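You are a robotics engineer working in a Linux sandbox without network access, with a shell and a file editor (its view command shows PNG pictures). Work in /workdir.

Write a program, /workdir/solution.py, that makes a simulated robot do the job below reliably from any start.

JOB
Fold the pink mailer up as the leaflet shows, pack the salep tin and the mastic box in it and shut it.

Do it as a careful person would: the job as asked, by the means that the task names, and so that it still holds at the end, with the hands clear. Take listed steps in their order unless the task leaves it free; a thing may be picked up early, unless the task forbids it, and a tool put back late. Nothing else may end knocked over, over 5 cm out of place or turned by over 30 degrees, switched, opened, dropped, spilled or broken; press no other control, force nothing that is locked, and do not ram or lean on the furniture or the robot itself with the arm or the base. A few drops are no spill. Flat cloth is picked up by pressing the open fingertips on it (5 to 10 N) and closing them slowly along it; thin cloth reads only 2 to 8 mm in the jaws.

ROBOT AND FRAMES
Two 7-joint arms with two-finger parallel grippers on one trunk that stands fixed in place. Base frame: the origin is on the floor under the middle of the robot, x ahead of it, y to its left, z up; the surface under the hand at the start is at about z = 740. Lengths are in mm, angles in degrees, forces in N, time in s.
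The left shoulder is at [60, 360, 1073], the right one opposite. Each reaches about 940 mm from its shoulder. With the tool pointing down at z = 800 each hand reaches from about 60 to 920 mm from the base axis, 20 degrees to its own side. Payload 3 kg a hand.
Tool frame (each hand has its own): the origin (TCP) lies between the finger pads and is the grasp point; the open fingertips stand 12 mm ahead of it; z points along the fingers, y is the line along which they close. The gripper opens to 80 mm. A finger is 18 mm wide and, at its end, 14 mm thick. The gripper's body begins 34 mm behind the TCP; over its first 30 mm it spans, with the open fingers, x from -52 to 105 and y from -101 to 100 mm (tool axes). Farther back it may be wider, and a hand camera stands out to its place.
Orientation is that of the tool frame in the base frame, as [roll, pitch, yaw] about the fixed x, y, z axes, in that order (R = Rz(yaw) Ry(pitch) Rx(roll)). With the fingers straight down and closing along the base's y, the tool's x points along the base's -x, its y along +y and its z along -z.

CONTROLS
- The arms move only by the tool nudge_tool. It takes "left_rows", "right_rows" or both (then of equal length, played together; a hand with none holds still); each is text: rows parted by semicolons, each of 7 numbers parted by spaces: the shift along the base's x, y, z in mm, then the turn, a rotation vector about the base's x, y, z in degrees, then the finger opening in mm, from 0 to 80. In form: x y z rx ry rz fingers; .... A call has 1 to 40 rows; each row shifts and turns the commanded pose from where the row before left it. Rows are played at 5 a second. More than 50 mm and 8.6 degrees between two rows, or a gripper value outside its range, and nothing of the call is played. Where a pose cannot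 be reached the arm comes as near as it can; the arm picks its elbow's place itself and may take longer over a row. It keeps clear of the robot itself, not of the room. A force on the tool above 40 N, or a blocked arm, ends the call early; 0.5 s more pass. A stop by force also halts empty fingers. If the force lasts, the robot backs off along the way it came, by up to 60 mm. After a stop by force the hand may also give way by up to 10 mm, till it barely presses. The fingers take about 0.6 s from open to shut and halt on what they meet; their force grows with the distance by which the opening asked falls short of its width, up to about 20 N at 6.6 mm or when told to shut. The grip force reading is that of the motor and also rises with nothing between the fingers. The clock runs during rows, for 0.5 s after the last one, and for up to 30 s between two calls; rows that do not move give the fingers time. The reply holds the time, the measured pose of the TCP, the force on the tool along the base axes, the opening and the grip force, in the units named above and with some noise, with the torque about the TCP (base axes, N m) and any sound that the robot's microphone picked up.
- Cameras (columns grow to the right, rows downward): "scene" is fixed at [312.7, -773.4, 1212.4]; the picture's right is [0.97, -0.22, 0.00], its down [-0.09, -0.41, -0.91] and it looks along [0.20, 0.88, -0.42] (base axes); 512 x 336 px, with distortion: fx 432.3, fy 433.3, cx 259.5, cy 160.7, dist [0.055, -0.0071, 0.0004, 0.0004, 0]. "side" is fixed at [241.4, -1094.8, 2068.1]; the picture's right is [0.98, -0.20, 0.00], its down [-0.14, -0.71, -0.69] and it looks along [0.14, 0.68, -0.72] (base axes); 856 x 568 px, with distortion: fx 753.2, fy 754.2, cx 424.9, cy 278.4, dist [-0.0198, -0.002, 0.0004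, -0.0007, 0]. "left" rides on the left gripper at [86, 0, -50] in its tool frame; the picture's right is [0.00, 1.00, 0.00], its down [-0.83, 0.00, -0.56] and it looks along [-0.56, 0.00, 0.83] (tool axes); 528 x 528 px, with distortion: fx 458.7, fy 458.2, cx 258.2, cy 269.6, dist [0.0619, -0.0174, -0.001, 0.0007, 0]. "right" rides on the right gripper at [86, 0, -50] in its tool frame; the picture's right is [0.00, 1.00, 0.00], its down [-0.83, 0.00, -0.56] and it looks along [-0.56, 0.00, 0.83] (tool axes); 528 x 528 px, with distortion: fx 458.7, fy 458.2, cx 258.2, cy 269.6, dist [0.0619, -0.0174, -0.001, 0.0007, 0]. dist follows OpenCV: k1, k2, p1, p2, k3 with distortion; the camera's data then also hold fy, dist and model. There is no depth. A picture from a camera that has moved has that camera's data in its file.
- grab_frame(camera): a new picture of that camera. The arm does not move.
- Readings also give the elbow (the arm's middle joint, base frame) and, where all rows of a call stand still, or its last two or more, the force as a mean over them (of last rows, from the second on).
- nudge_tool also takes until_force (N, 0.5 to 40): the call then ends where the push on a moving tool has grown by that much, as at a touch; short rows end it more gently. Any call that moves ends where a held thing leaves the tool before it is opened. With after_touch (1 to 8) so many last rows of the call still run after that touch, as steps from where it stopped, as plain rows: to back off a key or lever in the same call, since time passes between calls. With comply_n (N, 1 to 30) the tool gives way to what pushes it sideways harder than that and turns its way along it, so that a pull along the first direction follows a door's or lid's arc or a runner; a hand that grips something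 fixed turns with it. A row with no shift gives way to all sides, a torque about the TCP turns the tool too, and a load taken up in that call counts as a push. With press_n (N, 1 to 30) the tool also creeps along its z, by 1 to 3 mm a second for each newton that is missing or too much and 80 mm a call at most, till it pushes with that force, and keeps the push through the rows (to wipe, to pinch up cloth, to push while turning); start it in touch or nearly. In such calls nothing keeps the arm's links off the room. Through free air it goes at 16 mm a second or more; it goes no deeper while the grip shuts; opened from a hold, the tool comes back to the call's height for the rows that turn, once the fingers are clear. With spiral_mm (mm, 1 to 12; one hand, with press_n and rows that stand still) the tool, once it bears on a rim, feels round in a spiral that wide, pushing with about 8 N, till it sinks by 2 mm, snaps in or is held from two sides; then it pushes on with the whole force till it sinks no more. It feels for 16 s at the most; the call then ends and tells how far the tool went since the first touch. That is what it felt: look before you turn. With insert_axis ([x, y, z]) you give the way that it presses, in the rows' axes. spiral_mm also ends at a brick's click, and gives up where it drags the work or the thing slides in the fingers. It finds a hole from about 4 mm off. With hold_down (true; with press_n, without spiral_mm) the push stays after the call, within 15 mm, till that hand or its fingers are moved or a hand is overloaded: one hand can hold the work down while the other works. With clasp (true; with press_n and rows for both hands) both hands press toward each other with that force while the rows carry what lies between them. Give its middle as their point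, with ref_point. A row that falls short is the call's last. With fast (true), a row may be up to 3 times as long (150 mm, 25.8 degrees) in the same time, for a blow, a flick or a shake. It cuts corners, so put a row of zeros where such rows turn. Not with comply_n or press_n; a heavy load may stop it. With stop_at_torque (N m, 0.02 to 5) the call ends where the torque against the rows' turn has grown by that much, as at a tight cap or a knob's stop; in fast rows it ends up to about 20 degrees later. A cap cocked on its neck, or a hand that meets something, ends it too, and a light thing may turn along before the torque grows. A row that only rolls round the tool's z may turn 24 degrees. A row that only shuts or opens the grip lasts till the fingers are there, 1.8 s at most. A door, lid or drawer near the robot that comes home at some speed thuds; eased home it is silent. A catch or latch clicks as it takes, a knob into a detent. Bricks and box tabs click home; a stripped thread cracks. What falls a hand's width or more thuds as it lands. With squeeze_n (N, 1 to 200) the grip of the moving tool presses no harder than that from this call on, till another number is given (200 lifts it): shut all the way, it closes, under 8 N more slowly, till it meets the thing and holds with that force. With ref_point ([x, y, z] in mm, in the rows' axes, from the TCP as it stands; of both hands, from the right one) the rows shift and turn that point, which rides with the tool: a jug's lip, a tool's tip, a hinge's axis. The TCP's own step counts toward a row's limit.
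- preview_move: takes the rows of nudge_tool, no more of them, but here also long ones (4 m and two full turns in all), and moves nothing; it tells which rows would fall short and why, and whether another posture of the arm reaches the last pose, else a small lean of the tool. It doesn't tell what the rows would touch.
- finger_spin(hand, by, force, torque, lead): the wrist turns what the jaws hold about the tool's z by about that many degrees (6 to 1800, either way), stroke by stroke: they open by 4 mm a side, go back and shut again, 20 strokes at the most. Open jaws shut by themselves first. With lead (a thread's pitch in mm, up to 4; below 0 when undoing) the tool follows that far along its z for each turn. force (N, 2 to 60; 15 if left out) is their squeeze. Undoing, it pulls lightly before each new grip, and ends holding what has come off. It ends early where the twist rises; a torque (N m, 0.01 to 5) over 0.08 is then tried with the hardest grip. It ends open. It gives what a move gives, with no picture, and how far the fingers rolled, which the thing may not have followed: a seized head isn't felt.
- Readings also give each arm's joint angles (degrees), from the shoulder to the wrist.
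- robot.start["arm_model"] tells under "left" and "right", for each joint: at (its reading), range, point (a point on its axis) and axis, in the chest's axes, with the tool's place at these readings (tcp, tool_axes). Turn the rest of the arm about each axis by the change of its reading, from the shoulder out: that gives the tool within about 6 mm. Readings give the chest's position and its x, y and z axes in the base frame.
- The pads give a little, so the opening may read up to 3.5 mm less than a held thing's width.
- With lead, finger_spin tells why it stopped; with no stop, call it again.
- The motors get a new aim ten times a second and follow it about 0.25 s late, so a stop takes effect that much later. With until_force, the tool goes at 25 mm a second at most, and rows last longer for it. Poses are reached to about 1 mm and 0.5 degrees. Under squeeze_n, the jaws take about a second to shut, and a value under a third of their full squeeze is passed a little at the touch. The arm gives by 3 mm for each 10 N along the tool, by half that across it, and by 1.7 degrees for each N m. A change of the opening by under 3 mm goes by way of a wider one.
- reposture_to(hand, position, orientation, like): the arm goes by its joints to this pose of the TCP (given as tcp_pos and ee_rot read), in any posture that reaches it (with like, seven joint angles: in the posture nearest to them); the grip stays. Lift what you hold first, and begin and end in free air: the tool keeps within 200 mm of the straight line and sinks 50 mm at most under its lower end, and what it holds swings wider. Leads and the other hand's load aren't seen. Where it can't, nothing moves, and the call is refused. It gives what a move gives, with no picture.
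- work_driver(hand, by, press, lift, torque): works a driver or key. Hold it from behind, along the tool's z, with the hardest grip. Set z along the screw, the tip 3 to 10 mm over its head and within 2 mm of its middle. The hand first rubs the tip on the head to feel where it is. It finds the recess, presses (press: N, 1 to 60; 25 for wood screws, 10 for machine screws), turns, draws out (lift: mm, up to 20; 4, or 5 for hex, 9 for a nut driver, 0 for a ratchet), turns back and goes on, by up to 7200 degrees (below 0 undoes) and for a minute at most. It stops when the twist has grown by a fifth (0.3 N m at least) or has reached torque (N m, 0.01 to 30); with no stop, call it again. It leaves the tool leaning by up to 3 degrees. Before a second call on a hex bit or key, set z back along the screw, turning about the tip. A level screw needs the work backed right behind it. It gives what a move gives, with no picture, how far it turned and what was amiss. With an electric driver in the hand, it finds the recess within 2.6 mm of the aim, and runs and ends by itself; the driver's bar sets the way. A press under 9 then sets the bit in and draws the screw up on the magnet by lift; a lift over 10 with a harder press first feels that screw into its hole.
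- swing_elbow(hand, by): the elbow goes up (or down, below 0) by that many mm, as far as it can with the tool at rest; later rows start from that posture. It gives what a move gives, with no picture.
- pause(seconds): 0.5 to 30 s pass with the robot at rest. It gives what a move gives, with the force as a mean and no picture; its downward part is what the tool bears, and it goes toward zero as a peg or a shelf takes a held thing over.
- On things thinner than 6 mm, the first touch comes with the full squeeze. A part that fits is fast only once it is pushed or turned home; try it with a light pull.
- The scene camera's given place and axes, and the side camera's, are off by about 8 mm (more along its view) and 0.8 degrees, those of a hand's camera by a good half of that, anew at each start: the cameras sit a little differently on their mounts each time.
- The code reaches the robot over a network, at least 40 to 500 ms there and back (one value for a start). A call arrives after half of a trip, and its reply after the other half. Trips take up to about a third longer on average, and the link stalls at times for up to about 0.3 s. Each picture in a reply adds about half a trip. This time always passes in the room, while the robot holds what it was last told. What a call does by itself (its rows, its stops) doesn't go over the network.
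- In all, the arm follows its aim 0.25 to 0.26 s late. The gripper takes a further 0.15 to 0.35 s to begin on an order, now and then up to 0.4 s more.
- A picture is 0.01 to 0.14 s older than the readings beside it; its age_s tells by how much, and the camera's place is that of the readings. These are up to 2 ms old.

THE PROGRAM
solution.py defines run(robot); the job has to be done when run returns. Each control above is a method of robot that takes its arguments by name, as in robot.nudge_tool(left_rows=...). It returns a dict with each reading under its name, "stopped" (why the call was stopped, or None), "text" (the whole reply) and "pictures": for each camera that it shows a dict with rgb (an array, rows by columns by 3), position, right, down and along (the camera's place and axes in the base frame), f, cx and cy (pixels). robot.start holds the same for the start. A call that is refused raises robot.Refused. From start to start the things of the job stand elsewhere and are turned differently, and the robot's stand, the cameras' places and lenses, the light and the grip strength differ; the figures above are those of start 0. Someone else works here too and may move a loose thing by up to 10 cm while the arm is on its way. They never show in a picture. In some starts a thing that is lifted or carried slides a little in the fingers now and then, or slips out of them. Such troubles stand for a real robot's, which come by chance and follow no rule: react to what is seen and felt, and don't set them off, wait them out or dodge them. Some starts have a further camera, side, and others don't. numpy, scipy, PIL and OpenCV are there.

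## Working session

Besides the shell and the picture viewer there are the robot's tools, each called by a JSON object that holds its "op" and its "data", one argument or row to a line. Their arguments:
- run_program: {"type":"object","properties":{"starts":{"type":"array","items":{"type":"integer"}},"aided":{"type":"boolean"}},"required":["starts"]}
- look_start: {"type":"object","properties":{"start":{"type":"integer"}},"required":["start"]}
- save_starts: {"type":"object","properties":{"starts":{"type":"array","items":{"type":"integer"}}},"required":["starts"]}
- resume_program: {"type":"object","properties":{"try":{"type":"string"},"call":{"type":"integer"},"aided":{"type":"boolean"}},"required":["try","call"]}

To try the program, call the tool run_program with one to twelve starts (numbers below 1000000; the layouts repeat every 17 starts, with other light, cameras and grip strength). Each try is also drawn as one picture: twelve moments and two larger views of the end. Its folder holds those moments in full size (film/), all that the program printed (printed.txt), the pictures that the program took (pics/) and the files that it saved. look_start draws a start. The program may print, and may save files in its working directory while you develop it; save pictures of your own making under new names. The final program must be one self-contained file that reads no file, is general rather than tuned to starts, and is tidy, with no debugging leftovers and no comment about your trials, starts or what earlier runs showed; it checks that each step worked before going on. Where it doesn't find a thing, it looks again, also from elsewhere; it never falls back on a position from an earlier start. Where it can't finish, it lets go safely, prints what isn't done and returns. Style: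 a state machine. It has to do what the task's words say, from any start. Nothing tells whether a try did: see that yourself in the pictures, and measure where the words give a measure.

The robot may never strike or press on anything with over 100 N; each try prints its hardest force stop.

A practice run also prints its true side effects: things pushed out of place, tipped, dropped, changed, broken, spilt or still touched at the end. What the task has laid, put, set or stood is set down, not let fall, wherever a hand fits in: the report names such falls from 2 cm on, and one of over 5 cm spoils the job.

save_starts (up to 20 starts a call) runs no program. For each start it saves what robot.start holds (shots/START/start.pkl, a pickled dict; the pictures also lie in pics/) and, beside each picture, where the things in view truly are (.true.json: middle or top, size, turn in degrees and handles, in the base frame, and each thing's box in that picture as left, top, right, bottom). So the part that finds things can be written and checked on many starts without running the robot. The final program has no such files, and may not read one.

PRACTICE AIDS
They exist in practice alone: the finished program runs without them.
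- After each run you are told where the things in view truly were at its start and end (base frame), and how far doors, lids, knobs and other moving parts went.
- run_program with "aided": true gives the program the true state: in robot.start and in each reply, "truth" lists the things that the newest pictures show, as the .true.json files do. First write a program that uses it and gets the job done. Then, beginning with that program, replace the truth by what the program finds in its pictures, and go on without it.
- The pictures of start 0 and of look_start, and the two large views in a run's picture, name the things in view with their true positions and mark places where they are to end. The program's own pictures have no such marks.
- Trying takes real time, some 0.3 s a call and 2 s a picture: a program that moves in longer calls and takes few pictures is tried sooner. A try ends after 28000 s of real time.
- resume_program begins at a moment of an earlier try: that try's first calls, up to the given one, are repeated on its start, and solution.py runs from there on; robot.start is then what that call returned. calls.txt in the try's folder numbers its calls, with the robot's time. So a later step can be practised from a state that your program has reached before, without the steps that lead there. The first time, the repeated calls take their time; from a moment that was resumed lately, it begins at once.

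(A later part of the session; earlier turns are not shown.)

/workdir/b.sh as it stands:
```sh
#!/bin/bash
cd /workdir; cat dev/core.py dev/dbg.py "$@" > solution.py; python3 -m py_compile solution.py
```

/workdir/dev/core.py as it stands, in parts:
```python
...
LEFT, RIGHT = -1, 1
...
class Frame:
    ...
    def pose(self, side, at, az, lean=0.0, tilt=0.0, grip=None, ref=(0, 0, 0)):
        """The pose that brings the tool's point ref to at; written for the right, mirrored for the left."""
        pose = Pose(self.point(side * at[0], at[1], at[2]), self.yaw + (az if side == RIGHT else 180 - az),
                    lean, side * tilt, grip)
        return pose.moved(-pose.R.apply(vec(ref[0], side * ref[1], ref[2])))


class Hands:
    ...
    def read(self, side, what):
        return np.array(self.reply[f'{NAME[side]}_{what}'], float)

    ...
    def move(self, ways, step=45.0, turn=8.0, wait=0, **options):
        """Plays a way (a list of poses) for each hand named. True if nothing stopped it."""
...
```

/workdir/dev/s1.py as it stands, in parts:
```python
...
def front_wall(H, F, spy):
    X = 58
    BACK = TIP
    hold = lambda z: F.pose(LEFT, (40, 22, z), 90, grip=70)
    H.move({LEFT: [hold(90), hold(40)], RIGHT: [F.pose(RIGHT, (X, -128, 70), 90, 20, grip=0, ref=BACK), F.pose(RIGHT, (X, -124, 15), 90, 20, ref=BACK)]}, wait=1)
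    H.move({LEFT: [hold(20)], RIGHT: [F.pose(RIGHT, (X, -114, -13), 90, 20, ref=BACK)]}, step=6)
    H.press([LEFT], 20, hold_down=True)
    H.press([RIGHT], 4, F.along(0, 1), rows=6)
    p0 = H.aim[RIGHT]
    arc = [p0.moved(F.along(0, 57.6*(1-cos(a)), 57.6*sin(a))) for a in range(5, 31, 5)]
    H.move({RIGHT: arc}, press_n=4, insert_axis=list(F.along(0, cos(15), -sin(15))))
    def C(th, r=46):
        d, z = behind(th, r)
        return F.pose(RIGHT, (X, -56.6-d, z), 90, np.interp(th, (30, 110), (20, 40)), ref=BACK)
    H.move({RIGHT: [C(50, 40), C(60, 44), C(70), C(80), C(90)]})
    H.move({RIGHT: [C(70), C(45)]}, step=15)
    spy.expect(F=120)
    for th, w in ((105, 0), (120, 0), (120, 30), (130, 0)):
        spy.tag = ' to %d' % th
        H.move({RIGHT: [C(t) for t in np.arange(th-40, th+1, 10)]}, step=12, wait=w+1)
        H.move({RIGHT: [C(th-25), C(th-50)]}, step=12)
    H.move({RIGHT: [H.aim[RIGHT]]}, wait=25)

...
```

```bash
cd /workdir; python3 - <<'EOF'
s=open('/workdir/dev/s1.py').read()
s=s.replace("(40, 22, z), 90, grip=70","(40, 22, z), 90, -12, grip=70").replace("hold(20)]","hold(22)]").replace("(30, 110), (20, 40)","(30, 110), (20, 45)")
s=s.replace("    H.move({LEFT: [hold(90), hold(40)], RIGHT: [F.pose(RIGHT, (X, -128, 70), 90, 20, grip=0, ref=BACK), F.pose(RIGHT, (X, -124, 15), 90, 20, ref=BACK)]}, wait=1)",
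"    H.move({RIGHT: [F.pose(RIGHT, (150, -128, 90), 90, 20, grip=0, ref=BACK), F.pose(RIGHT, (X, -124, 15), 90, 20, ref=BACK)]})\n    H.move({LEFT: [hold(90), hold(40)]}, wait=1)")
open('/workdir/dev/s1.py','w').write(s)
EOF
./b.sh dev/s1.py; python3 dry.py 5 | grep -E "GAP|UNR|@" | cut -d'|' -f1,3
```

```text
#7 front_wall:209 t=23 R[58.0 -136.7 23.6] f[0.0 0.0 0.0] g0 | m [446, 0, 741] y-90 t0 r.j4=165@12
#21 front_wall:225 to 130 t=57 R[58.0 -43.3 40.1] f[0.0 0.0 0.0] g0 | m [446, 0, 741] y-90 t0 GAP 28 r.cam/l.bump@6
```

{"op": "run_program", "data": {
  "starts": [5],
  "aided": true
}}

```text
start 5: the program ran to its end; ended at 53 s after 23 calls; force stops 2, the hardest at 40 N; side effects: none; picture: runs/023_start5/film.png
truly, at the start (base frame, mm): pink mailer middle [547.0, -9.0, 741.0], turned -127.0 degrees; salep tin middle [637.0, 335.0, 748.0], turned 74.0 degrees; pink mailer inside top [550.0, -12.0, 743.0], turned -127.0 degrees; mastic box middle [562.0, -356.0, 748.0], turned 74.0 degrees; pink mailer left front ear middle [546.0, 129.0, 741.0], turned to -0.0 degrees (shut 90.0, open 0.0); pink mailer front wall middle [479.0, 42.0, 741.0], turned to 0.0 degrees (shut 90.0, open 0.0); pink mailer left outer wall middle [617.0, 85.0, 741.0], turned to -0.0 degrees (shut 90.0, open 0.0); pink mailer left wall top middle [637.0, 110.0, 741.0], turned to 0.0 degrees (shut 90.0, open 0.0); pink mailer left inner wall middle [656.0, 136.0, 741.0], turned to 0.0 degrees (shut 90.0, open 0.0); pink mailer right lid wing middle [624.0, -190.0, 741.0], turned to 0.0 degrees (shut 90.0, open 0.0); pink mailer right back ear middle [548.0, -148.0, 741.0], turned to 0.0 degrees (shut 90.0, open 0.0); pink mailer right inner wall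 middle [437.0, -154.0, 741.0], turned to 0.0 degrees (shut 90.0, open 0.0); pink mailer right front ear middle [413.0, -46.0, 741.0], turned to -0.0 degrees (shut 90.0, open 0.0); pink mailer left back ear middle [680.0, 28.0, 741.0], turned to 0.0 degrees (shut 90.0, open 0.0); pink mailer right wall top middle [456.0, -129.0, 741.0], turned to 0.0 degrees (shut 90.0, open 0.0); pink mailer lid middle [682.0, -111.0, 741.0], turned to -0.0 degrees (shut 90.0, open 0.0)
truly, at the end (base frame, mm): pink mailer middle [480.0, -2.0, 741.0], turned -92.0 degrees; salep tin middle [637.0, 335.0, 748.0], turned 74.0 degrees; pink mailer inside top [484.0, -2.0, 743.0], turned -92.0 degrees; mastic box middle [562.0, -356.0, 748.0], turned 74.0 degrees; pink mailer front wall middle [395.0, 0.0, 746.0], turned to 8.3 degrees (shut 90.0, open 0.0); pink mailer right front ear middle [394.0, -110.0, 746.0], turned to 0.1 degrees (shut 90.0, open 0.0); pink mailer back wall middle [566.0, -4.0, 742.0], turned to 0.0 degrees (shut 90.0, open 0.0); pink mailer left outer wall middle [483.0, 115.0, 742.0], turned to 0.3 degrees (shut 90.0, open 0.0); pink mailer left back ear middle [567.0, 105.0, 742.0], turned to 0.4 degrees (shut 90.0, open 0.0); pink mailer left wall top middle [484.0, 148.0, 742.0], turned to -0.0 degrees (shut 90.0, open 0.0); pink mailer left front ear middle [399.0, 110.0, 746.0], turned to 0.1 degrees (shut 90.0, open 0.0); pink mailer right outer wall middle [477.0, -120.0, 742.0], turned to 0.0 degrees (shut 90.0, open 0.0); pink mailer left inner wall middle [485.0, 180.0, 742.0], turned to 0.0 degrees (shut 90.0, open 0.0); pink mailer right wall top middle [476.0, -152.0, 742.0], turned to -0.0 degrees (shut 90.0, open 0.0); pink mailer lid middle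 [650.0, -7.0, 742.0], turned to -0.0 degrees (shut 90.0, open 0.0); pink mailer right back ear middle [562.0, -114.0, 742.0], turned to 0.2 degrees (shut 90.0, open 0.0)
truly, parts that move: pink mailer left front ear turns from 90 (shut) to 0 (open) degrees: -0 at the start, -0 to 0.2 on the way, 0.1 at the end; pink mailer front wall turns from 90 (shut) to 0 (open) degrees: 0 at the start, 0 to 14.2 on the way, 8.3 at the end; pink mailer left outer wall turns from 90 (shut) to 0 (open) degrees: -0 at the start, -0 to 0.3 on the way, 0.3 at the end; pink mailer left wall top turns from 90 (shut) to 0 (open) degrees: 0 at the start, 0 to 0 on the way, -0 at the end; pink mailer left inner wall turns from 90 (shut) to 0 (open) degrees: 0 at the start, 0 to 0 on the way, 0 at the end; pink mailer right lid wing turns from 90 (shut) to 0 (open) degrees: 0 at the start, 0 to 0.1 on the way, 0.1 at the end; pink mailer right back ear turns from 90 (shut) to 0 (open) degrees: 0 at the start, 0 to 0.2 on the way, 0.2 at the end; pink mailer right inner wall turns from 90 (shut) to 0 (open) degrees: 0 at the start, 0 to 0 on the way, -0 at the end
 g0 R[153.2 78.4 17.6] f[0.7 0.4 -0.5] g0 |  | m [547, -9, 741] y-127 t0 
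#4 slide_flat:190 t=8 L[-152.5 -79.5 12.3] f[0.0 0.3 0.4] g0 R[153.9 78.4 12.5] f[0.3 -0.8 -0.8] g0 |  | m [547, -9, 741] y-127 t0 
#5 slide_flat:198 t=9 L[-151.3 -80.6 12.4] f[-1.0 0.3 0.2] g0 R[150.6 77.0 12.5] f[0.2 -1.5 -0.1] g0 |  | m [548, -10, 742] y-127 t0 stopped in row 3 (left hand): the force on the tool passed its limit at 40 N (the readings are from after the stop); the commanded pose is now the measured one
#6 slide_flat:199 t=12 L[-145.1 -109.5 89.7] f[-0.7 0.6 -0.3] g0 R[146.0 70.4 89.3] f[0.1 -1.1 -0.3] g0 |  | m [465, -2, 741] y-95 t0 
#7 front_wall:209 t=16 R[58.4 -138.9 24.4] f[0.4 0.3 -1.0] g0 |  | m [465, -2, 741] y-95 t0 
#8 front_wall:210 t=20 L[-39.8 21.5 39.8] f[-1.1 0.6 -0.7] g70 |  | m [465, -2, 741] y-95 t0 
#9 front_wall:211 t=21 L[-39.3 21.7 22.0] f[-0.5 -0.4 0.6] g70 R[58.6 -127.4 -5.3] f[0.4 0.0 -0.4] g0 |  | m [465, -2, 741] y-95 t0 
#10 front_wall:212 t=23 L[-39.1 22.6 16.6] f[-5.1 -5.7 21.1] g70 |  | m [465, -2, 741] y-95 t0 
#11 front_wall:213 t=24 R[58.4 -126.8 -4.7] f[-1.9 -4.1 -0.1] g0 |  | m [466, -2, 741] y-95 t0 
#12 front_wall:216 t=26 R[55.6 -125.3 22.7] f[2.2 -4.6 -2.2] g0 | F=14 | m [470, -4, 742] y-94 t0 
#13 front_wall:220 t=27 R[53.3 -132.3 26.7] f[0.2 -0.3 0.2] g0 | F=8 | m [480, -2, 741] y-91 t0 stopped in row 2 (left hand): the force on the tool passed its limit at 40 N (the readings are from after the stop); the commanded pose is now the measured one
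#14 front_wall:221 t=28 R[51.8 -121.4 41.4] f[0.7 -0.3 -0.5] g0 | F=8 | m [480, -2, 741] y-91 t0 
#15 front_wall:225 to 105 t=30 R[54.5 -79.9 49.1] f[-1.2 0.4 -0.5] g0 | F=8 | m [480, -2, 741] y-91 t0 
#16 front_wall:226 t=32 R[52.5 -116.4 44.8] f[-0.6 0.2 0.1] g0 | F=8 | m [480, -2, 741] y-91 t0 
#17 front_wall:225 to 120 t=34 R[54.6 -67.5 45.2] f[-0.2 0.2 0.1] g0 | F=8 | m [480, -2, 741] y-92 t0 
#18 front_wall:226 t=35 R[53.6 -106.3 50.1] f[0.1 0.4 -0.5] g0 | F=8 | m [480, -2, 741] y-92 t0 
#19 front_wall:225 to 120 t=43 R[56.9 -69.0 44.1] f[-0.0 0.8 0.2] g0 | F=8 | m [480, -2, 741] y-92 t0 
#20 front_wall:226 t=44 R[53.5 -107.1 49.6] f[-0.3 -0.0 -0.1] g0 | F=8 | m [480, -2, 741] y-92 t0 
#21 front_wall:225 to 130 t=46 R[56.4 -61.9 40.1] f[-0.7 -0.5 0.9] g0 | F=8 | m [480, -2, 741] y-92 t0 
#22 front_wall:226 t=48 R[53.8 -98.6 51.7] f[-0.1 -0.7 -0.1] g0 | F=8 | m [480, -2, 741] y-92 t0 
#23 front_wall:227 t=53 R[53.9 -98.4 51.7] f[0.9 -0.7 0.7] g0 | F=8 | m [480, -2, 741] y-92 t0
```

```bash
cd /workdir; cat $(ls -d runs/* | tail -1)/printed.txt | head -10
```

```text
#1 slide_flat:187 t=4 L[-153.8 -78.4 149.8] f[0.6 -0.3 0.3] g0 R[153.4 79.0 149.6] f[-0.5 0.8 -0.4] g0 |  | m [547, -9, 741] y-127 t0 
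#2 slide_flat:188 t=5 L[-152.4 -79.6 39.5] f[-0.4 -0.3 -0.2] g0 R[153.1 77.5 40.9] f[0.4 -0.2 0.4] g0 |  | m [547, -9, 741] y-127 t0 
#3 slide_flat:189 t=7 L[-153.2 -79.5 18.4] f[-0.9 -0.1 -0.2] g0 R[153.2 78.4 17.6] f[0.7 0.4 -0.5] g0 |  | m [547, -9, 741] y-127 t0 
#4 slide_flat:190 t=8 L[-152.5 -79.5 12.3] f[0.0 0.3 0.4] g0 R[153.9 78.4 12.5] f[0.3 -0.8 -0.8] g0 |  | m [547, -9, 741] y-127 t0 
#5 slide_flat:198 t=9 L[-151.3 -80.6 12.4] f[-1.0 0.3 0.2] g0 R[150.6 77.0 12.5] f[0.2 -1.5 -0.1] g0 |  | m [548, -10, 742] y-127 t0 stopped in row 3 (left hand): the force on the tool passed its limit at 40 N (the readings are from after the stop); the commanded pose is now the measured one
#6 slide_flat:199 t=12 L[-145.1 -109.5 89.7] f[-0.7 0.6 -0.3] g0 R[146.0 70.4 89.3] f[0.1 -1.1 -0.3] g0 |  | m [465, -2, 741] y-95 t0 
#7 front_wall:209 t=16 R[58.4 -138.9 24.4] f[0.4 0.3 -1.0] g0 |  | m [465, -2, 741] y-95 t0 
#8 front_wall:210 t=20 L[-39.8 21.5 39.8] f[-1.1 0.6 -0.7] g70 |  | m [465, -2, 741] y-95 t0 
#9 front_wall:211 t=21 L[-39.3 21.7 22.0] f[-0.5 -0.4 0.6] g70 R[58.6 -127.4 -5.3] f[0.4 0.0 -0.4] g0 |  | m [465, -2, 741] y-95 t0 
#10 front_wall:212 t=23 L[-39.1 22.6 16.6] f[-5.1 -5.7 21.1] g70 |  | m [465, -2, 741] y-95 t0 
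```

```bash
cd /workdir; for r in 007 008 009 013; do echo == $r; cut -c1-150 runs/$r*/printed.txt | head -24; done
```

```text
== 007
#1  t=3.2 l p[-69.3 22.2 119.3] e[0.7 2.2 -0.7] a0.1 f[1.1 0.4 0.7] g0.1 ; r p[70.7 -132.4 121.8] e[0.7 2.6 1.8] a0.2 f[-0.2 -0.8 0.4] g0.3 |  | m [58
#2  t=5.0 l p[-69.3 22.3 21.0] e[0.7 2.3 -1.0] a0.2 f[0.6 0.6 -0.6] g0.1 ; r p[67.9 -133.1 22.1] e[-2.1 1.9 0.1] a0.2 f[-0.2 -0.1 0.1] g0.3 |  | m [58
#3 hold t=7.4 l p[-69.1 22.8 17.6] e[0.9 2.8 -4.4] a0.3 f[0.2 -6.5 23.7] g0.1 |  | m [585, 81, 741] y-91 t0 
#4 touch R t=9.5 r p[69.8 -135.0 15.6] e[-0.2 -0.0 10.6] a0.2 f[-0.8 0.8 0.1] g0.3 |  | m [585, 81, 741] y-91 t0 stopped in row 6 (right hand): the fo
#5 up t=10.6 r p[70.3 -134.5 19.5] e[0.3 0.5 -1.1] a0.2 f[-0.2 -0.1 -0.6] g0.3 |  | m [585, 81, 741] y-91 t0 
#6 still t=12.0 r p[70.4 -134.8 15.7] e[0.4 0.2 -0.9] a0.2 f[0.6 0.8 -0.1] g0.3 |  | m [585, 81, 741] y-91 t0 
#6 L t=12.0 l p[-69.1 23.0 17.7] e[-0.0 0.2 0.1] a0.3 f[0.1 -4.7 20.8] g0.1 |  | m [585, 81, 741] y-91 t0 
#7 edge t=15.3 r p[70.5 -127.9 16.6] e[0.5 -7.9 0.0] a0.2 f[-0.1 -0.4 -0.3] g0.3 |  | m [586, 81, 741] y-91 t0 stopped in row 12 (right hand): the for
#8 pre t=16.7 r p[71.4 -123.9 15.7] e[1.4 -1.0 -0.9] a0.3 f[4.1 -4.1 1.8] g0.3 |  | m [588, 81, 741] y-90 t0 
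#9 th5 t=18.4 r p[71.7 -123.3 18.1] e[1.7 -0.6 -3.1] a0.4 f[3.6 -5.7 -0.4] g0.3 | F=2 | m [588, 81, 741] y-90 t0 
#10 th10 t=20.0 r p[71.2 -122.4 23.5] e[1.2 -0.3 -2.3] a0.4 f[3.6 -4.8 -2.2] g0.3 | F=8 | m [588, 81, 741] y-90 t0 
#11 th20 t=22.0 r p[70.5 -118.3 34.2] e[0.5 1.4 -0.5] a0.2 f[-0.5 0.5 0.0] g0.3 |  | m [589, 81, 741] y-90 t0 
#12 th30 t=24.1 r p[69.5 -115.5 43.3] e[-0.5 0.3 0.2] a0.2 f[-0.0 0.8 -0.4] g0.3 |  | m [589, 81, 741] y-90 t0 
#13 th45 t=26.5 r p[69.2 -106.0 53.5] e[-0.8 1.4 -0.6] a0.2 f[-0.3 -0.5 0.9] g0.3 |  | m [589, 81, 741] y-90 t0 
#14 th60 t=29.0 r p[69.4 -94.5 61.1] e[-0.6 1.9 -1.4] a0.2 f[0.3 0.0 -0.1] g0.3 |  | m [589, 81, 741] y-90 t0 
#15 th75 t=31.4 r p[69.0 -82.6 66.0] e[-1.0 1.0 -1.8] a0.2 f[-1.4 0.7 -0.8] g0.3 |  | m [589, 81, 741] y-90 t0 
#16 th90 t=33.9 r p[69.3 -68.1 69.9] e[-0.7 1.8 0.3] a0.2 f[-1.8 -0.3 -0.9] g0.3 |  | m [589, 81, 741] y-90 t0 
#16 L t=33.9 l p[-69.9 25.0 17.6] e[-0.8 2.2 0.0] a0.5 f[0.1 -0.9 22.6] g0.1 |  | m [589, 81, 741] y-90 t0 
#17 pic right  | m [589, 81, 741] y-90 t0
#18 off t=37.2 r p[68.5 -68.5 109.7] e[-1.5 1.4 0.1] a0.2 f[-0.7 0.1 0.1] g0.3 |  | m [589, 81, 741] y-90 t0 
#19 later t=42.3 r p[68.5 -68.5 109.6] e[-1.5 1.4 0.0] a0.2 f[1.1 -0.2 0.2] g0.3 |  | m [589, 81, 741] y-90 t0 
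== 008
#3 hold t=7.3 l p[-54.4 17.1 17.6] e[0.6 2.1 -4.4] a0.1 f[0.5 -6.4 23.4] g50.1 |  | m [585, 81, 741] y-91 t0 
#4 still t=8.4 r p[49.5 -129.5 16.5] e[-0.5 1.5 -0.1] a0.2 f[-0.6 -0.1 -0.2] g0.3 |  | m [585, 81, 741] y-91 t0 
#5 edge t=10.5 r p[49.5 -126.2 15.8] e[-0.5 4.8 -0.8] a0.4 f[2.5 -5.0 2.1] g0.3 |  | m [586, 81, 741] y-91 t0 
#6 th10 t=12.1 r p[49.8 -124.4 24.9] e[-0.2 0.9 -1.8] a0.4 f[2.1 -5.4 -1.0] g0.3 | F=9 | m [587, 81, 741] y-91 t0 
#7 th25 t=14.2 r p[49.9 -118.3 38.7] e[-0.1 2.4 -2.4] a0.5 f[3.1 -7.8 -2.1] g0.3 | F=23 | m [588, 81, 741] y-91 t0 
#8 th40 t=16.2 r p[49.8 -110.0 51.8] e[-0.2 2.5 -2.1] a0.6 f[3.2 -6.6 -0.4] g0.3 | F=38 | m [589, 81, 741] y-90 t0 
#9 th55 t=18.3 r p[49.7 -97.3 63.5] e[-0.3 4.1 -0.6] a0.4 f[2.3 -6.5 3.5] g0.3 | F=55 | m [589, 81, 741] y-90 t0 
#9 L t=18.3 l p[-55.3 19.9 17.9] e[-0.9 2.9 0.3] a0.7 f[-0.4 1.7 21.1] g50.1 | F=55 | m [589, 81, 741] y-90 t0 
#10 y t=19.7 r p[49.4 -93.1 62.8] e[-0.6 1.9 -0.7] a0.2 f[0.3 -0.5 -0.2] g0.3 | F=25 | m [589, 81, 741] y-90 t0 
#11 y t=21.6 r p[49.7 -83.7 62.1] e[-0.3 1.3 -1.4] a0.2 f[0.0 -0.5 0.8] g0.3 | F=25 | m [589, 81, 741] y-90 t0 
#12 y t=23.3 r p[49.7 -73.7 62.6] e[-0.3 1.3 -0.9] a0.2 f[-0.3 0.4 -0.6] g0.3 | F=25 | m [589, 81, 741] y-90 t0 
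#13 y t=25.1 r p[50.7 -63.1 62.0] e[0.7 1.9 -1.5] a0.2 f[0.2 -0.4 0.4] g0.3 | F=25 | m [589, 81, 741] y-90 t0 
#14 back t=27.2 r p[50.4 -123.0 62.5] e[0.4 2.0 -1.0] a0.1 f[0.5 -0.9 0.2] g0.3 | F=25 | m [589, 81, 741] y-90 t0 
#15 later t=30.6 r p[50.1 -123.4 62.8] e[0.1 1.6 -0.7] a0.2 f[-0.0 0.4 -0.8] g0.3 | F=25 | m [589, 81, 741] y-90 t0 
#16 y t=33.5 r p[51.1 -49.9 54.7] e[1.1 0.1 -0.8] a0.2 f[-0.3 0.1 -0.7] g0.3 | F=25 | m [589, 81, 741] y-90 t0 
#17 back t=35.2 r p[50.2 -103.7 55.9] e[0.2 1.3 0.4] a0.2 f[0.9 -0.9 -0.4] g0.3 | F=25 | m [589, 81, 741] y-90 t0 
#18 y t=37.8 r p[49.7 -32.1 55.6] e[-0.3 2.9 0.1] a0.2 f[0.9 0.2 0.1] g0.3 | F=25 | m [589, 81, 741] y-90 t0 
#19 back t=39.7 r p[51.7 -102.4 53.9] e[1.7 2.6 -1.6] a0.2 f[0.8 0.1 -0.7] g0.3 | F=25 | m [589, 81, 741] y-91 t0 
== 009
[  49.26964758 -118.15812214   40.3       ]
#1 y t=18.8 r p[50.0 -72.3 57.8] e[-0.0 -0.3 -0.2] a0.3 f[-1.6 0.1 0.8] g0.3 |  | m [588, 81, 741] y-91 t0 
#2 back t=20.2 r p[50.0 -110.9 56.5] e[0.0 -0.9 -1.5] a0.5 f[0.8 0.0 -0.4] g0.3 |  | m [588, 81, 741] y-91 t0 
#3 y t=22.5 r p[50.1 -55.3 57.5] e[0.1 -0.3 -0.5] a0.3 f[0.6 -0.2 -0.1] g0.3 |  | m [588, 81, 741] y-91 t0 
#4 back t=23.9 r p[51.3 -94.3 61.9] e[1.3 0.7 -1.1] a0.5 f[0.1 -0.5 0.5] g0.3 |  | m [588, 81, 741] y-91 t0 
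#5 y t=26.2 r p[49.9 -44.7 54.6] e[-0.1 0.3 -0.4] a0.3 f[0.6 0.2 0.2] g0.3 |  | m [588, 81, 741] y-91 t0 
#6 back t=27.6 r p[49.7 -85.0 61.0] e[-0.3 -0.0 1.0] a0.4 f[0.2 0.0 0.2] g0.3 |  | m [588, 81, 741] y-91 t0 
#7 y t=29.9 r p[51.1 -36.2 50.0] e[1.1 -1.2 0.0] a0.3 f[-0.2 -0.0 0.4] g0.3 |  | m [588, 81, 741] y-91 t0 
#8 back t=31.3 r p[50.2 -76.3 56.1] e[0.2 -1.3 1.1] a0.5 f[0.0 -1.0 -0.4] g0.3 |  | m [588, 81, 741] y-91 t0 
#9 y t=33.6 r p[48.8 -25.4 40.1] e[-1.2 -0.4 0.1] a0.3 f[-0.1 0.3 0.2] g0.3 |  | m [588, 81, 741] y-91 t0 
#10 back t=35.0 r p[49.6 -65.3 44.3] e[-0.4 -0.3 -0.7] a0.4 f[0.5 0.6 0.2] g0.3 |  | m [588, 81, 741] y-91 t0 
#11 later t=40.0 r p[49.4 -65.4 44.2] e[-0.6 -0.4 -0.8] a0.3 f[0.4 -0.5 0.3] g0.3 |  | m [588, 81, 741] y-91 t0 
49.2563898563385
== 013
#2 hold t=6.0 r p[-24.5 18.3 17.8] e[-0.5 0.3 -4.2] a0.1 f[5.8 3.8 17.4] g69.7 |  | m [636, 33, 741] y173 t0 
#4 wipe t=9.9 l p[26.8 -122.9 12.3] e[0.8 -1.9 -2.7] a0.2 f[-1.1 -3.2 1.6] g0.2 |  | m [636, 33, 741] y173 t0 
#5 th20 t=13.0 l p[27.3 -120.2 29.0] e[1.3 -0.8 -3.1] a0.6 f[-1.0 -7.7 -1.5] g0.2 | F=14 | m [636, 32, 741] y173 t0 
#8 wipe t=18.1 l p[24.2 -123.3 12.4] e[-1.8 -2.3 -2.6] a0.6 f[0.2 -9.9 3.8] g0.2 |  | m [636, 32, 741] y173 t0 
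#9 th20 t=20.3 l p[24.7 -120.7 30.2] e[-1.3 -0.9 -2.0] a0.7 f[0.6 -8.0 -2.0] g0.2 | F=15 | m [636, 32, 741] y173 t0 
#12 wipe t=25.7 l p[26.3 -122.8 12.3] e[0.3 -1.8 -2.7] a0.6 f[3.1 -10.6 5.9] g0.2 |  | m [636, 32, 741] y173 t0 
#13 th20 t=28.7 l p[26.5 -116.4 31.8] e[0.5 2.9 -0.3] a0.2 f[0.1 0.2 -0.6] g0.2 |  | m [636, 32, 741] y173 t0 
#14 th60 t=31.3 l p[26.3 -73.3 47.9] e[0.3 20.5 -14.6] a0.3 f[-0.9 0.7 -0.4] g0.2 |  | m [636, 32, 741] y173 t0 
#15 off t=32.5 l p[27.3 -73.7 55.3] e[1.0 -0.4 -0.6] a0.2 f[0.2 -0.1 0.6] g0.2 |  | m [636, 32, 741] y173 t0 
```

```bash
cd /workdir && ls && ls dev runs && cat dev/core.py dev/dbg.py dev/s1.py
```

```text
__pycache__
b.sh
dev
dry.py
m.py
pics
runs
shots
solution.py
start0
t1.py
t2.py
t3.py
t4.py
t5.py
t6.py
dev:
core.py
dbg.py
e1.py
e2.py
e3.py
e4.py
e5.py
e6.py
e7.py
e8.py
e8b.py
e9.py
lib.py
model.py
s1.py
vis.py

runs:
002_start0
003_start16
004_start16
005_start16
006_start16
007_start16
008_start16
009_start16
010_start16
011_start16
012_start16
013_start2
014_start2
015_start2
016_start2
017_start2
018_start2
019_start2
020_start2
021_start2
022_start5
023_start5
import time
from dataclasses import dataclass, replace

import cv2
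import numpy as np
from scipy.spatial.transform import Rotation

TABLE = 740.0
LEFT, RIGHT = -1, 1
NAME = {LEFT: 'left', RIGHT: 'right'}
UPRIGHT = Rotation.from_euler('x', 180, degrees=True)
DOWN = [0, 0, -1]


def vec(*v):
    return np.array(v, float)


def sin(a):
    return np.sin(np.radians(a))


def cos(a):
    return np.cos(np.radians(a))


def wrap(a, middle=0.0):
    return (a - middle + 180) % 360 - 180 + middle


def attitude(az, lean, tilt):
    """The camera's side faces az; the fingers point towards it by lean and to its left by tilt."""
    return Rotation.from_euler('ZYX', [az, -lean, tilt], degrees=True) * UPRIGHT


@dataclass(frozen=True)
class Pose:
    p: np.ndarray
    az: float
    lean: float = 0.0
    tilt: float = 0.0
    grip: float = None

    @property
    def R(self):
        return attitude(self.az, self.lean, self.tilt)

    def moved(self, d):
        return replace(self, p=self.p + d)

    def up(self, dz):
        return self.moved(vec(0, 0, dz))

    def opened(self, grip):
        return replace(self, grip=grip)


@dataclass(frozen=True)
class Frame:
    """A place on the table. In the mailer's, x runs along the long side and y towards the lid."""
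    x: float
    y: float
    yaw: float

    def along(self, x, y, z=0.0):
        return vec(x * cos(self.yaw) - y * sin(self.yaw), x * sin(self.yaw) + y * cos(self.yaw), z)

    def point(self, x, y, z=0.0):
        return vec(self.x, self.y, TABLE) + self.along(x, y, z)

    def local(self, p):
        return Frame(0, 0, -self.yaw).along(*(p - vec(self.x, self.y, TABLE)))

    def pose(self, side, at, az, lean=0.0, tilt=0.0, grip=None, ref=(0, 0, 0)):
        """The pose that brings the tool's point ref to at; written for the right, mirrored for the left."""
        pose = Pose(self.point(side * at[0], at[1], at[2]), self.yaw + (az if side == RIGHT else 180 - az),
                    lean, side * tilt, grip)
        return pose.moved(-pose.R.apply(vec(ref[0], side * ref[1], ref[2])))


class Hands:
    """Turns ways through poses into rows and keeps track of the commanded poses."""

    def __init__(self, robot):
        self.robot = robot
        self.reply = robot.start
        self.aim = {}
        for side in NAME:
            self.aim[side] = self.measured(side).opened(float(np.clip(round(self.opening(side)), 0, 80)))

    def read(self, side, what):
        return np.array(self.reply[f'{NAME[side]}_{what}'], float)

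    def opening(self, side):
        return float(self.read(side, 'opening'))

    def measured(self, side):
        turn = Rotation.from_euler('xyz', self.read(side, 'ee_rot'), degrees=True) * UPRIGHT.inv()
        az, pitch, tilt = turn.as_euler('ZYX', degrees=True)
        return Pose(self.read(side, 'tcp_pos'), wrap(az, -120 * side), -pitch, tilt)

    def rows(self, side, way, step, turn):
        here, rows = self.aim[side], []
        for goal in way:
            goal = replace(goal, az=wrap(goal.az, -120 * side), grip=here.grip if goal.grip is None else goal.grip)
            shift = goal.p - here.p
            angles = vec(here.az, here.lean, here.tilt)
            swing = vec(goal.az, goal.lean, goal.tilt) - angles
            n = int(max(1, np.ceil(np.linalg.norm(shift) / step - 1e-6), np.ceil(np.abs(swing).sum() / turn - 1e-6)))
            for i in range(n):
                before, after = attitude(*angles + swing * i / n), attitude(*angles + swing * (i + 1) / n)
                rows.append([*shift / n, *(after * before.inv()).as_rotvec(degrees=True), goal.grip])
            here = goal
        return rows, here

    def move(self, ways, step=45.0, turn=8.0, wait=0, **options):
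        """Plays a way (a list of poses) for each hand named. True if nothing stopped it."""
        plans = {side: self.rows(side, way, step, turn) for side, way in ways.items()}
        n = max(len(rows) for rows, _ in plans.values()) + wait
        for rows, end in plans.values():
            rows += [[0] * 6 + [end.grip]] * (n - len(rows))
        for i in range(0, n, 40):
            text = {f'{NAME[side]}_rows': ';'.join(' '.join(f'{v:.3f}' for v in row) for row in rows[i:i + 40])
                    for side, (rows, _) in plans.items()}
            self.reply = self.robot.nudge_tool(**text, **options)
            if self.reply['stopped']:
                break
        for side, (_, end) in plans.items():
            if self.reply['stopped']:
                end = self.measured(side).opened(end.grip)
            elif 'press_n' in options:
                axis = vec(*options['insert_axis'])
                end = end.moved(axis * (axis @ (self.measured(side).p - end.p)))
            self.aim[side] = end
        return not self.reply['stopped']

    def press(self, sides, force, axis=DOWN, rows=5, **options):
        return self.move({side: [self.aim[side]] for side in sides}, wait=rows - 1, press_n=force,
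                         insert_axis=list(map(float, axis)), **options)


# ---- development only
import inspect
fm = lambda v: '['+' '.join('%.1f' % x for x in v)+']'
SHORT = {'front wall':'F','back wall':'B','lid':'LID','tuck flap':'T','left front ear':'lfe','right front ear':'rfe','left back ear':'lbe','right back ear':'rbe',
 'left outer wall':'lo','left wall top':'lt','left inner wall':'li','right outer wall':'ro','right wall top':'rt','right inner wall':'ri','left lid wing':'lw','right lid wing':'rw'}
class Spy:
    def __init__(s, robot):
        s.robot = robot; s.start = robot.start; s.Refused = robot.Refused; s.n = 0; s.tr = {}; s.take(robot.start); s.tag = ''
    def take(s, r):
        s.fresh = set()
        for t in r.get('truth', []): s.tr[t['name']] = t; s.fresh.add(t['name'])
    def frame(s):
        m = s.tr['pink mailer']; yaw = m['yaw']
        ax = [t['axis'] for n, t in s.tr.items() if n in s.fresh and n.endswith(('front wall', 'back wall', 'outer wall'))]
        if ax: yaw += np.mean([0]+[(np.degrees(np.arctan2(a[1], a[0]))-yaw+45) % 90-45 for a in ax])
        return Frame(m['centre'][0], m['centre'][1], yaw)
    def expect(s, G=None, **angles):
        if type(s.robot).__name__ == "Fake": s.robot.expect(G, angles); s.take(s.robot.reply())
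    def angle(s, k):
        return [s.tr['pink mailer '+n]['now'] for n, v in SHORT.items() if v == k][0]
    def ang(s):
        m = s.tr.get('pink mailer')
        if not m: return ''
        return ' '.join('%s=%.0f' % (v, s.tr['pink mailer '+k]['now']) for k, v in SHORT.items() if 'pink mailer '+k in s.fresh and abs(s.tr['pink mailer '+k]['now']) >= 1) + \
          ' | m %s y%d t%s' % ([int(v) for v in m.get('centre')], m.get('yaw'), m.get('tilt'))
    def __getattr__(s, name):
        def call(**kw):
            r = getattr(s.robot, name)(**kw); s.n += 1; s.take(r); out = []
            fr = [f for f in inspect.stack(0)[1:] if f.function not in ('move', 'press', 'call')][0]
            F = s.frame() if 'pink mailer' in s.tr else Frame(0, 0, 0)
            for h in ('left', 'right'):
                if h+'_rows' in kw or kw.get('hand') == h:
                    out.append('%s%s f%s g%.0f' % (h[0].upper(), fm(F.local(np.array(r[h+'_tcp_pos']))), fm(Frame(0,0,-F.yaw).along(*r[h+'_force'])), r[h+'_opening']))
            snd = [l[:170] for l in r['text'].split('\n') if not l.startswith(('left_', 'right_', 'chest', 'clock', 'stops so far')) and "joints allow" not in l] if name != 'grab_frame' else [kw['camera']]
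            print('#%d %s:%d%s t=%.0f %s | %s %s' % (s.n, fr.function, fr.lineno, s.tag, r.get('clock', 0), ' '.join(out), s.ang(), ' / '.join(snd))); s.tag = ''
            return r
        return call
TIP = (9, 0, 12.4)
def slide_flat(H, F, goals):
    out = RIGHT if sin(F.yaw) < 0 or abs(wrap(F.yaw+90)) < 135 else LEFT
    turn = wrap(goals[0].yaw - F.yaw)
    corner = 1 if turn < 0 else -1
    def spots(G, slack, z):
        return {s: G.pose(s, (146+slack, -s*corner*(71.5+slack), z), 0, grip=0) for s in NAME}
    high = max(H.aim[s].p[2] for s in NAME)-TABLE
    H.move({s: [spots(F, 7, 150)[s]] for s in NAME})
    H.move({s: [spots(F, 7, 40)[s]] for s in NAME}, wait=1)
    H.move({s: [spots(F, 7, 18)[s]] for s in NAME}, step=6)
    H.press(NAME, 2.5, rows=6)
    z = np.mean([H.aim[s].p[2] for s in NAME])-TABLE
    way = [spots(F, k, z) for k in (4, 1.5)]
    for G in goals:
        turn = wrap(G.yaw-F.yaw)
        n = int(np.ceil((np.hypot(G.x-F.x, G.y-F.y)+abs(turn)*2.9)/8))
        way += [spots(Frame(F.x+(G.x-F.x)*u, F.y+(G.y-F.y)*u, F.yaw+turn*u), 1.5, z) for u in np.arange(1, n+1)/n]
        F = G
    H.move({s: [w[s] for w in way] for s in NAME}, press_n=2.5, insert_axis=DOWN)
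    H.move({s: [spots(F, 5, 25)[s], spots(F, 5, 90)[s]] for s in NAME})

def behind(th, r):
    """the point under a wall at angle th, r from its crease: (outwards, up)"""
    return r*cos(th)+1.5*sin(th), 1.5+r*sin(th)-1.5*cos(th)

def front_wall(H, F, spy):
    X = 58
    BACK = TIP
    hold = lambda z: F.pose(LEFT, (40, 22, z), 90, -12, grip=70)
    H.move({RIGHT: [F.pose(RIGHT, (150, -128, 90), 90, 20, grip=0, ref=BACK), F.pose(RIGHT, (X, -124, 15), 90, 20, ref=BACK)]})
    H.move({LEFT: [hold(90), hold(40)]}, wait=1)
    H.move({LEFT: [hold(22)], RIGHT: [F.pose(RIGHT, (X, -114, -13), 90, 20, ref=BACK)]}, step=6)
    H.press([LEFT], 20, hold_down=True)
    H.press([RIGHT], 4, F.along(0, 1), rows=6)
    p0 = H.aim[RIGHT]
    arc = [p0.moved(F.along(0, 57.6*(1-cos(a)), 57.6*sin(a))) for a in range(5, 31, 5)]
    H.move({RIGHT: arc}, press_n=4, insert_axis=list(F.along(0, cos(15), -sin(15))))
    def C(th, r=46):
        d, z = behind(th, r)
        return F.pose(RIGHT, (X, -56.6-d, z), 90, np.interp(th, (30, 110), (20, 45)), ref=BACK)
    H.move({RIGHT: [C(50, 40), C(60, 44), C(70), C(80), C(90)]})
    H.move({RIGHT: [C(70), C(45)]}, step=15)
    spy.expect(F=120)
    for th, w in ((105, 0), (120, 0), (120, 30), (130, 0)):
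        spy.tag = ' to %d' % th
        H.move({RIGHT: [C(t) for t in np.arange(th-40, th+1, 10)]}, step=12, wait=w+1)
        H.move({RIGHT: [C(th-25), C(th-50)]}, step=12)
    H.move({RIGHT: [H.aim[RIGHT]]}, wait=25)

def run(robot):
    spy = Spy(robot); H = Hands(spy)
    EDGE = 354
    F = spy.frame()
    slide_flat(H, F, [Frame(EDGE+215, 0, -90), Frame(EDGE+92, 0, -90)])
    spy.expect(Frame(EDGE+92, 0, -90))
    front_wall(H, spy.frame(), spy)
```

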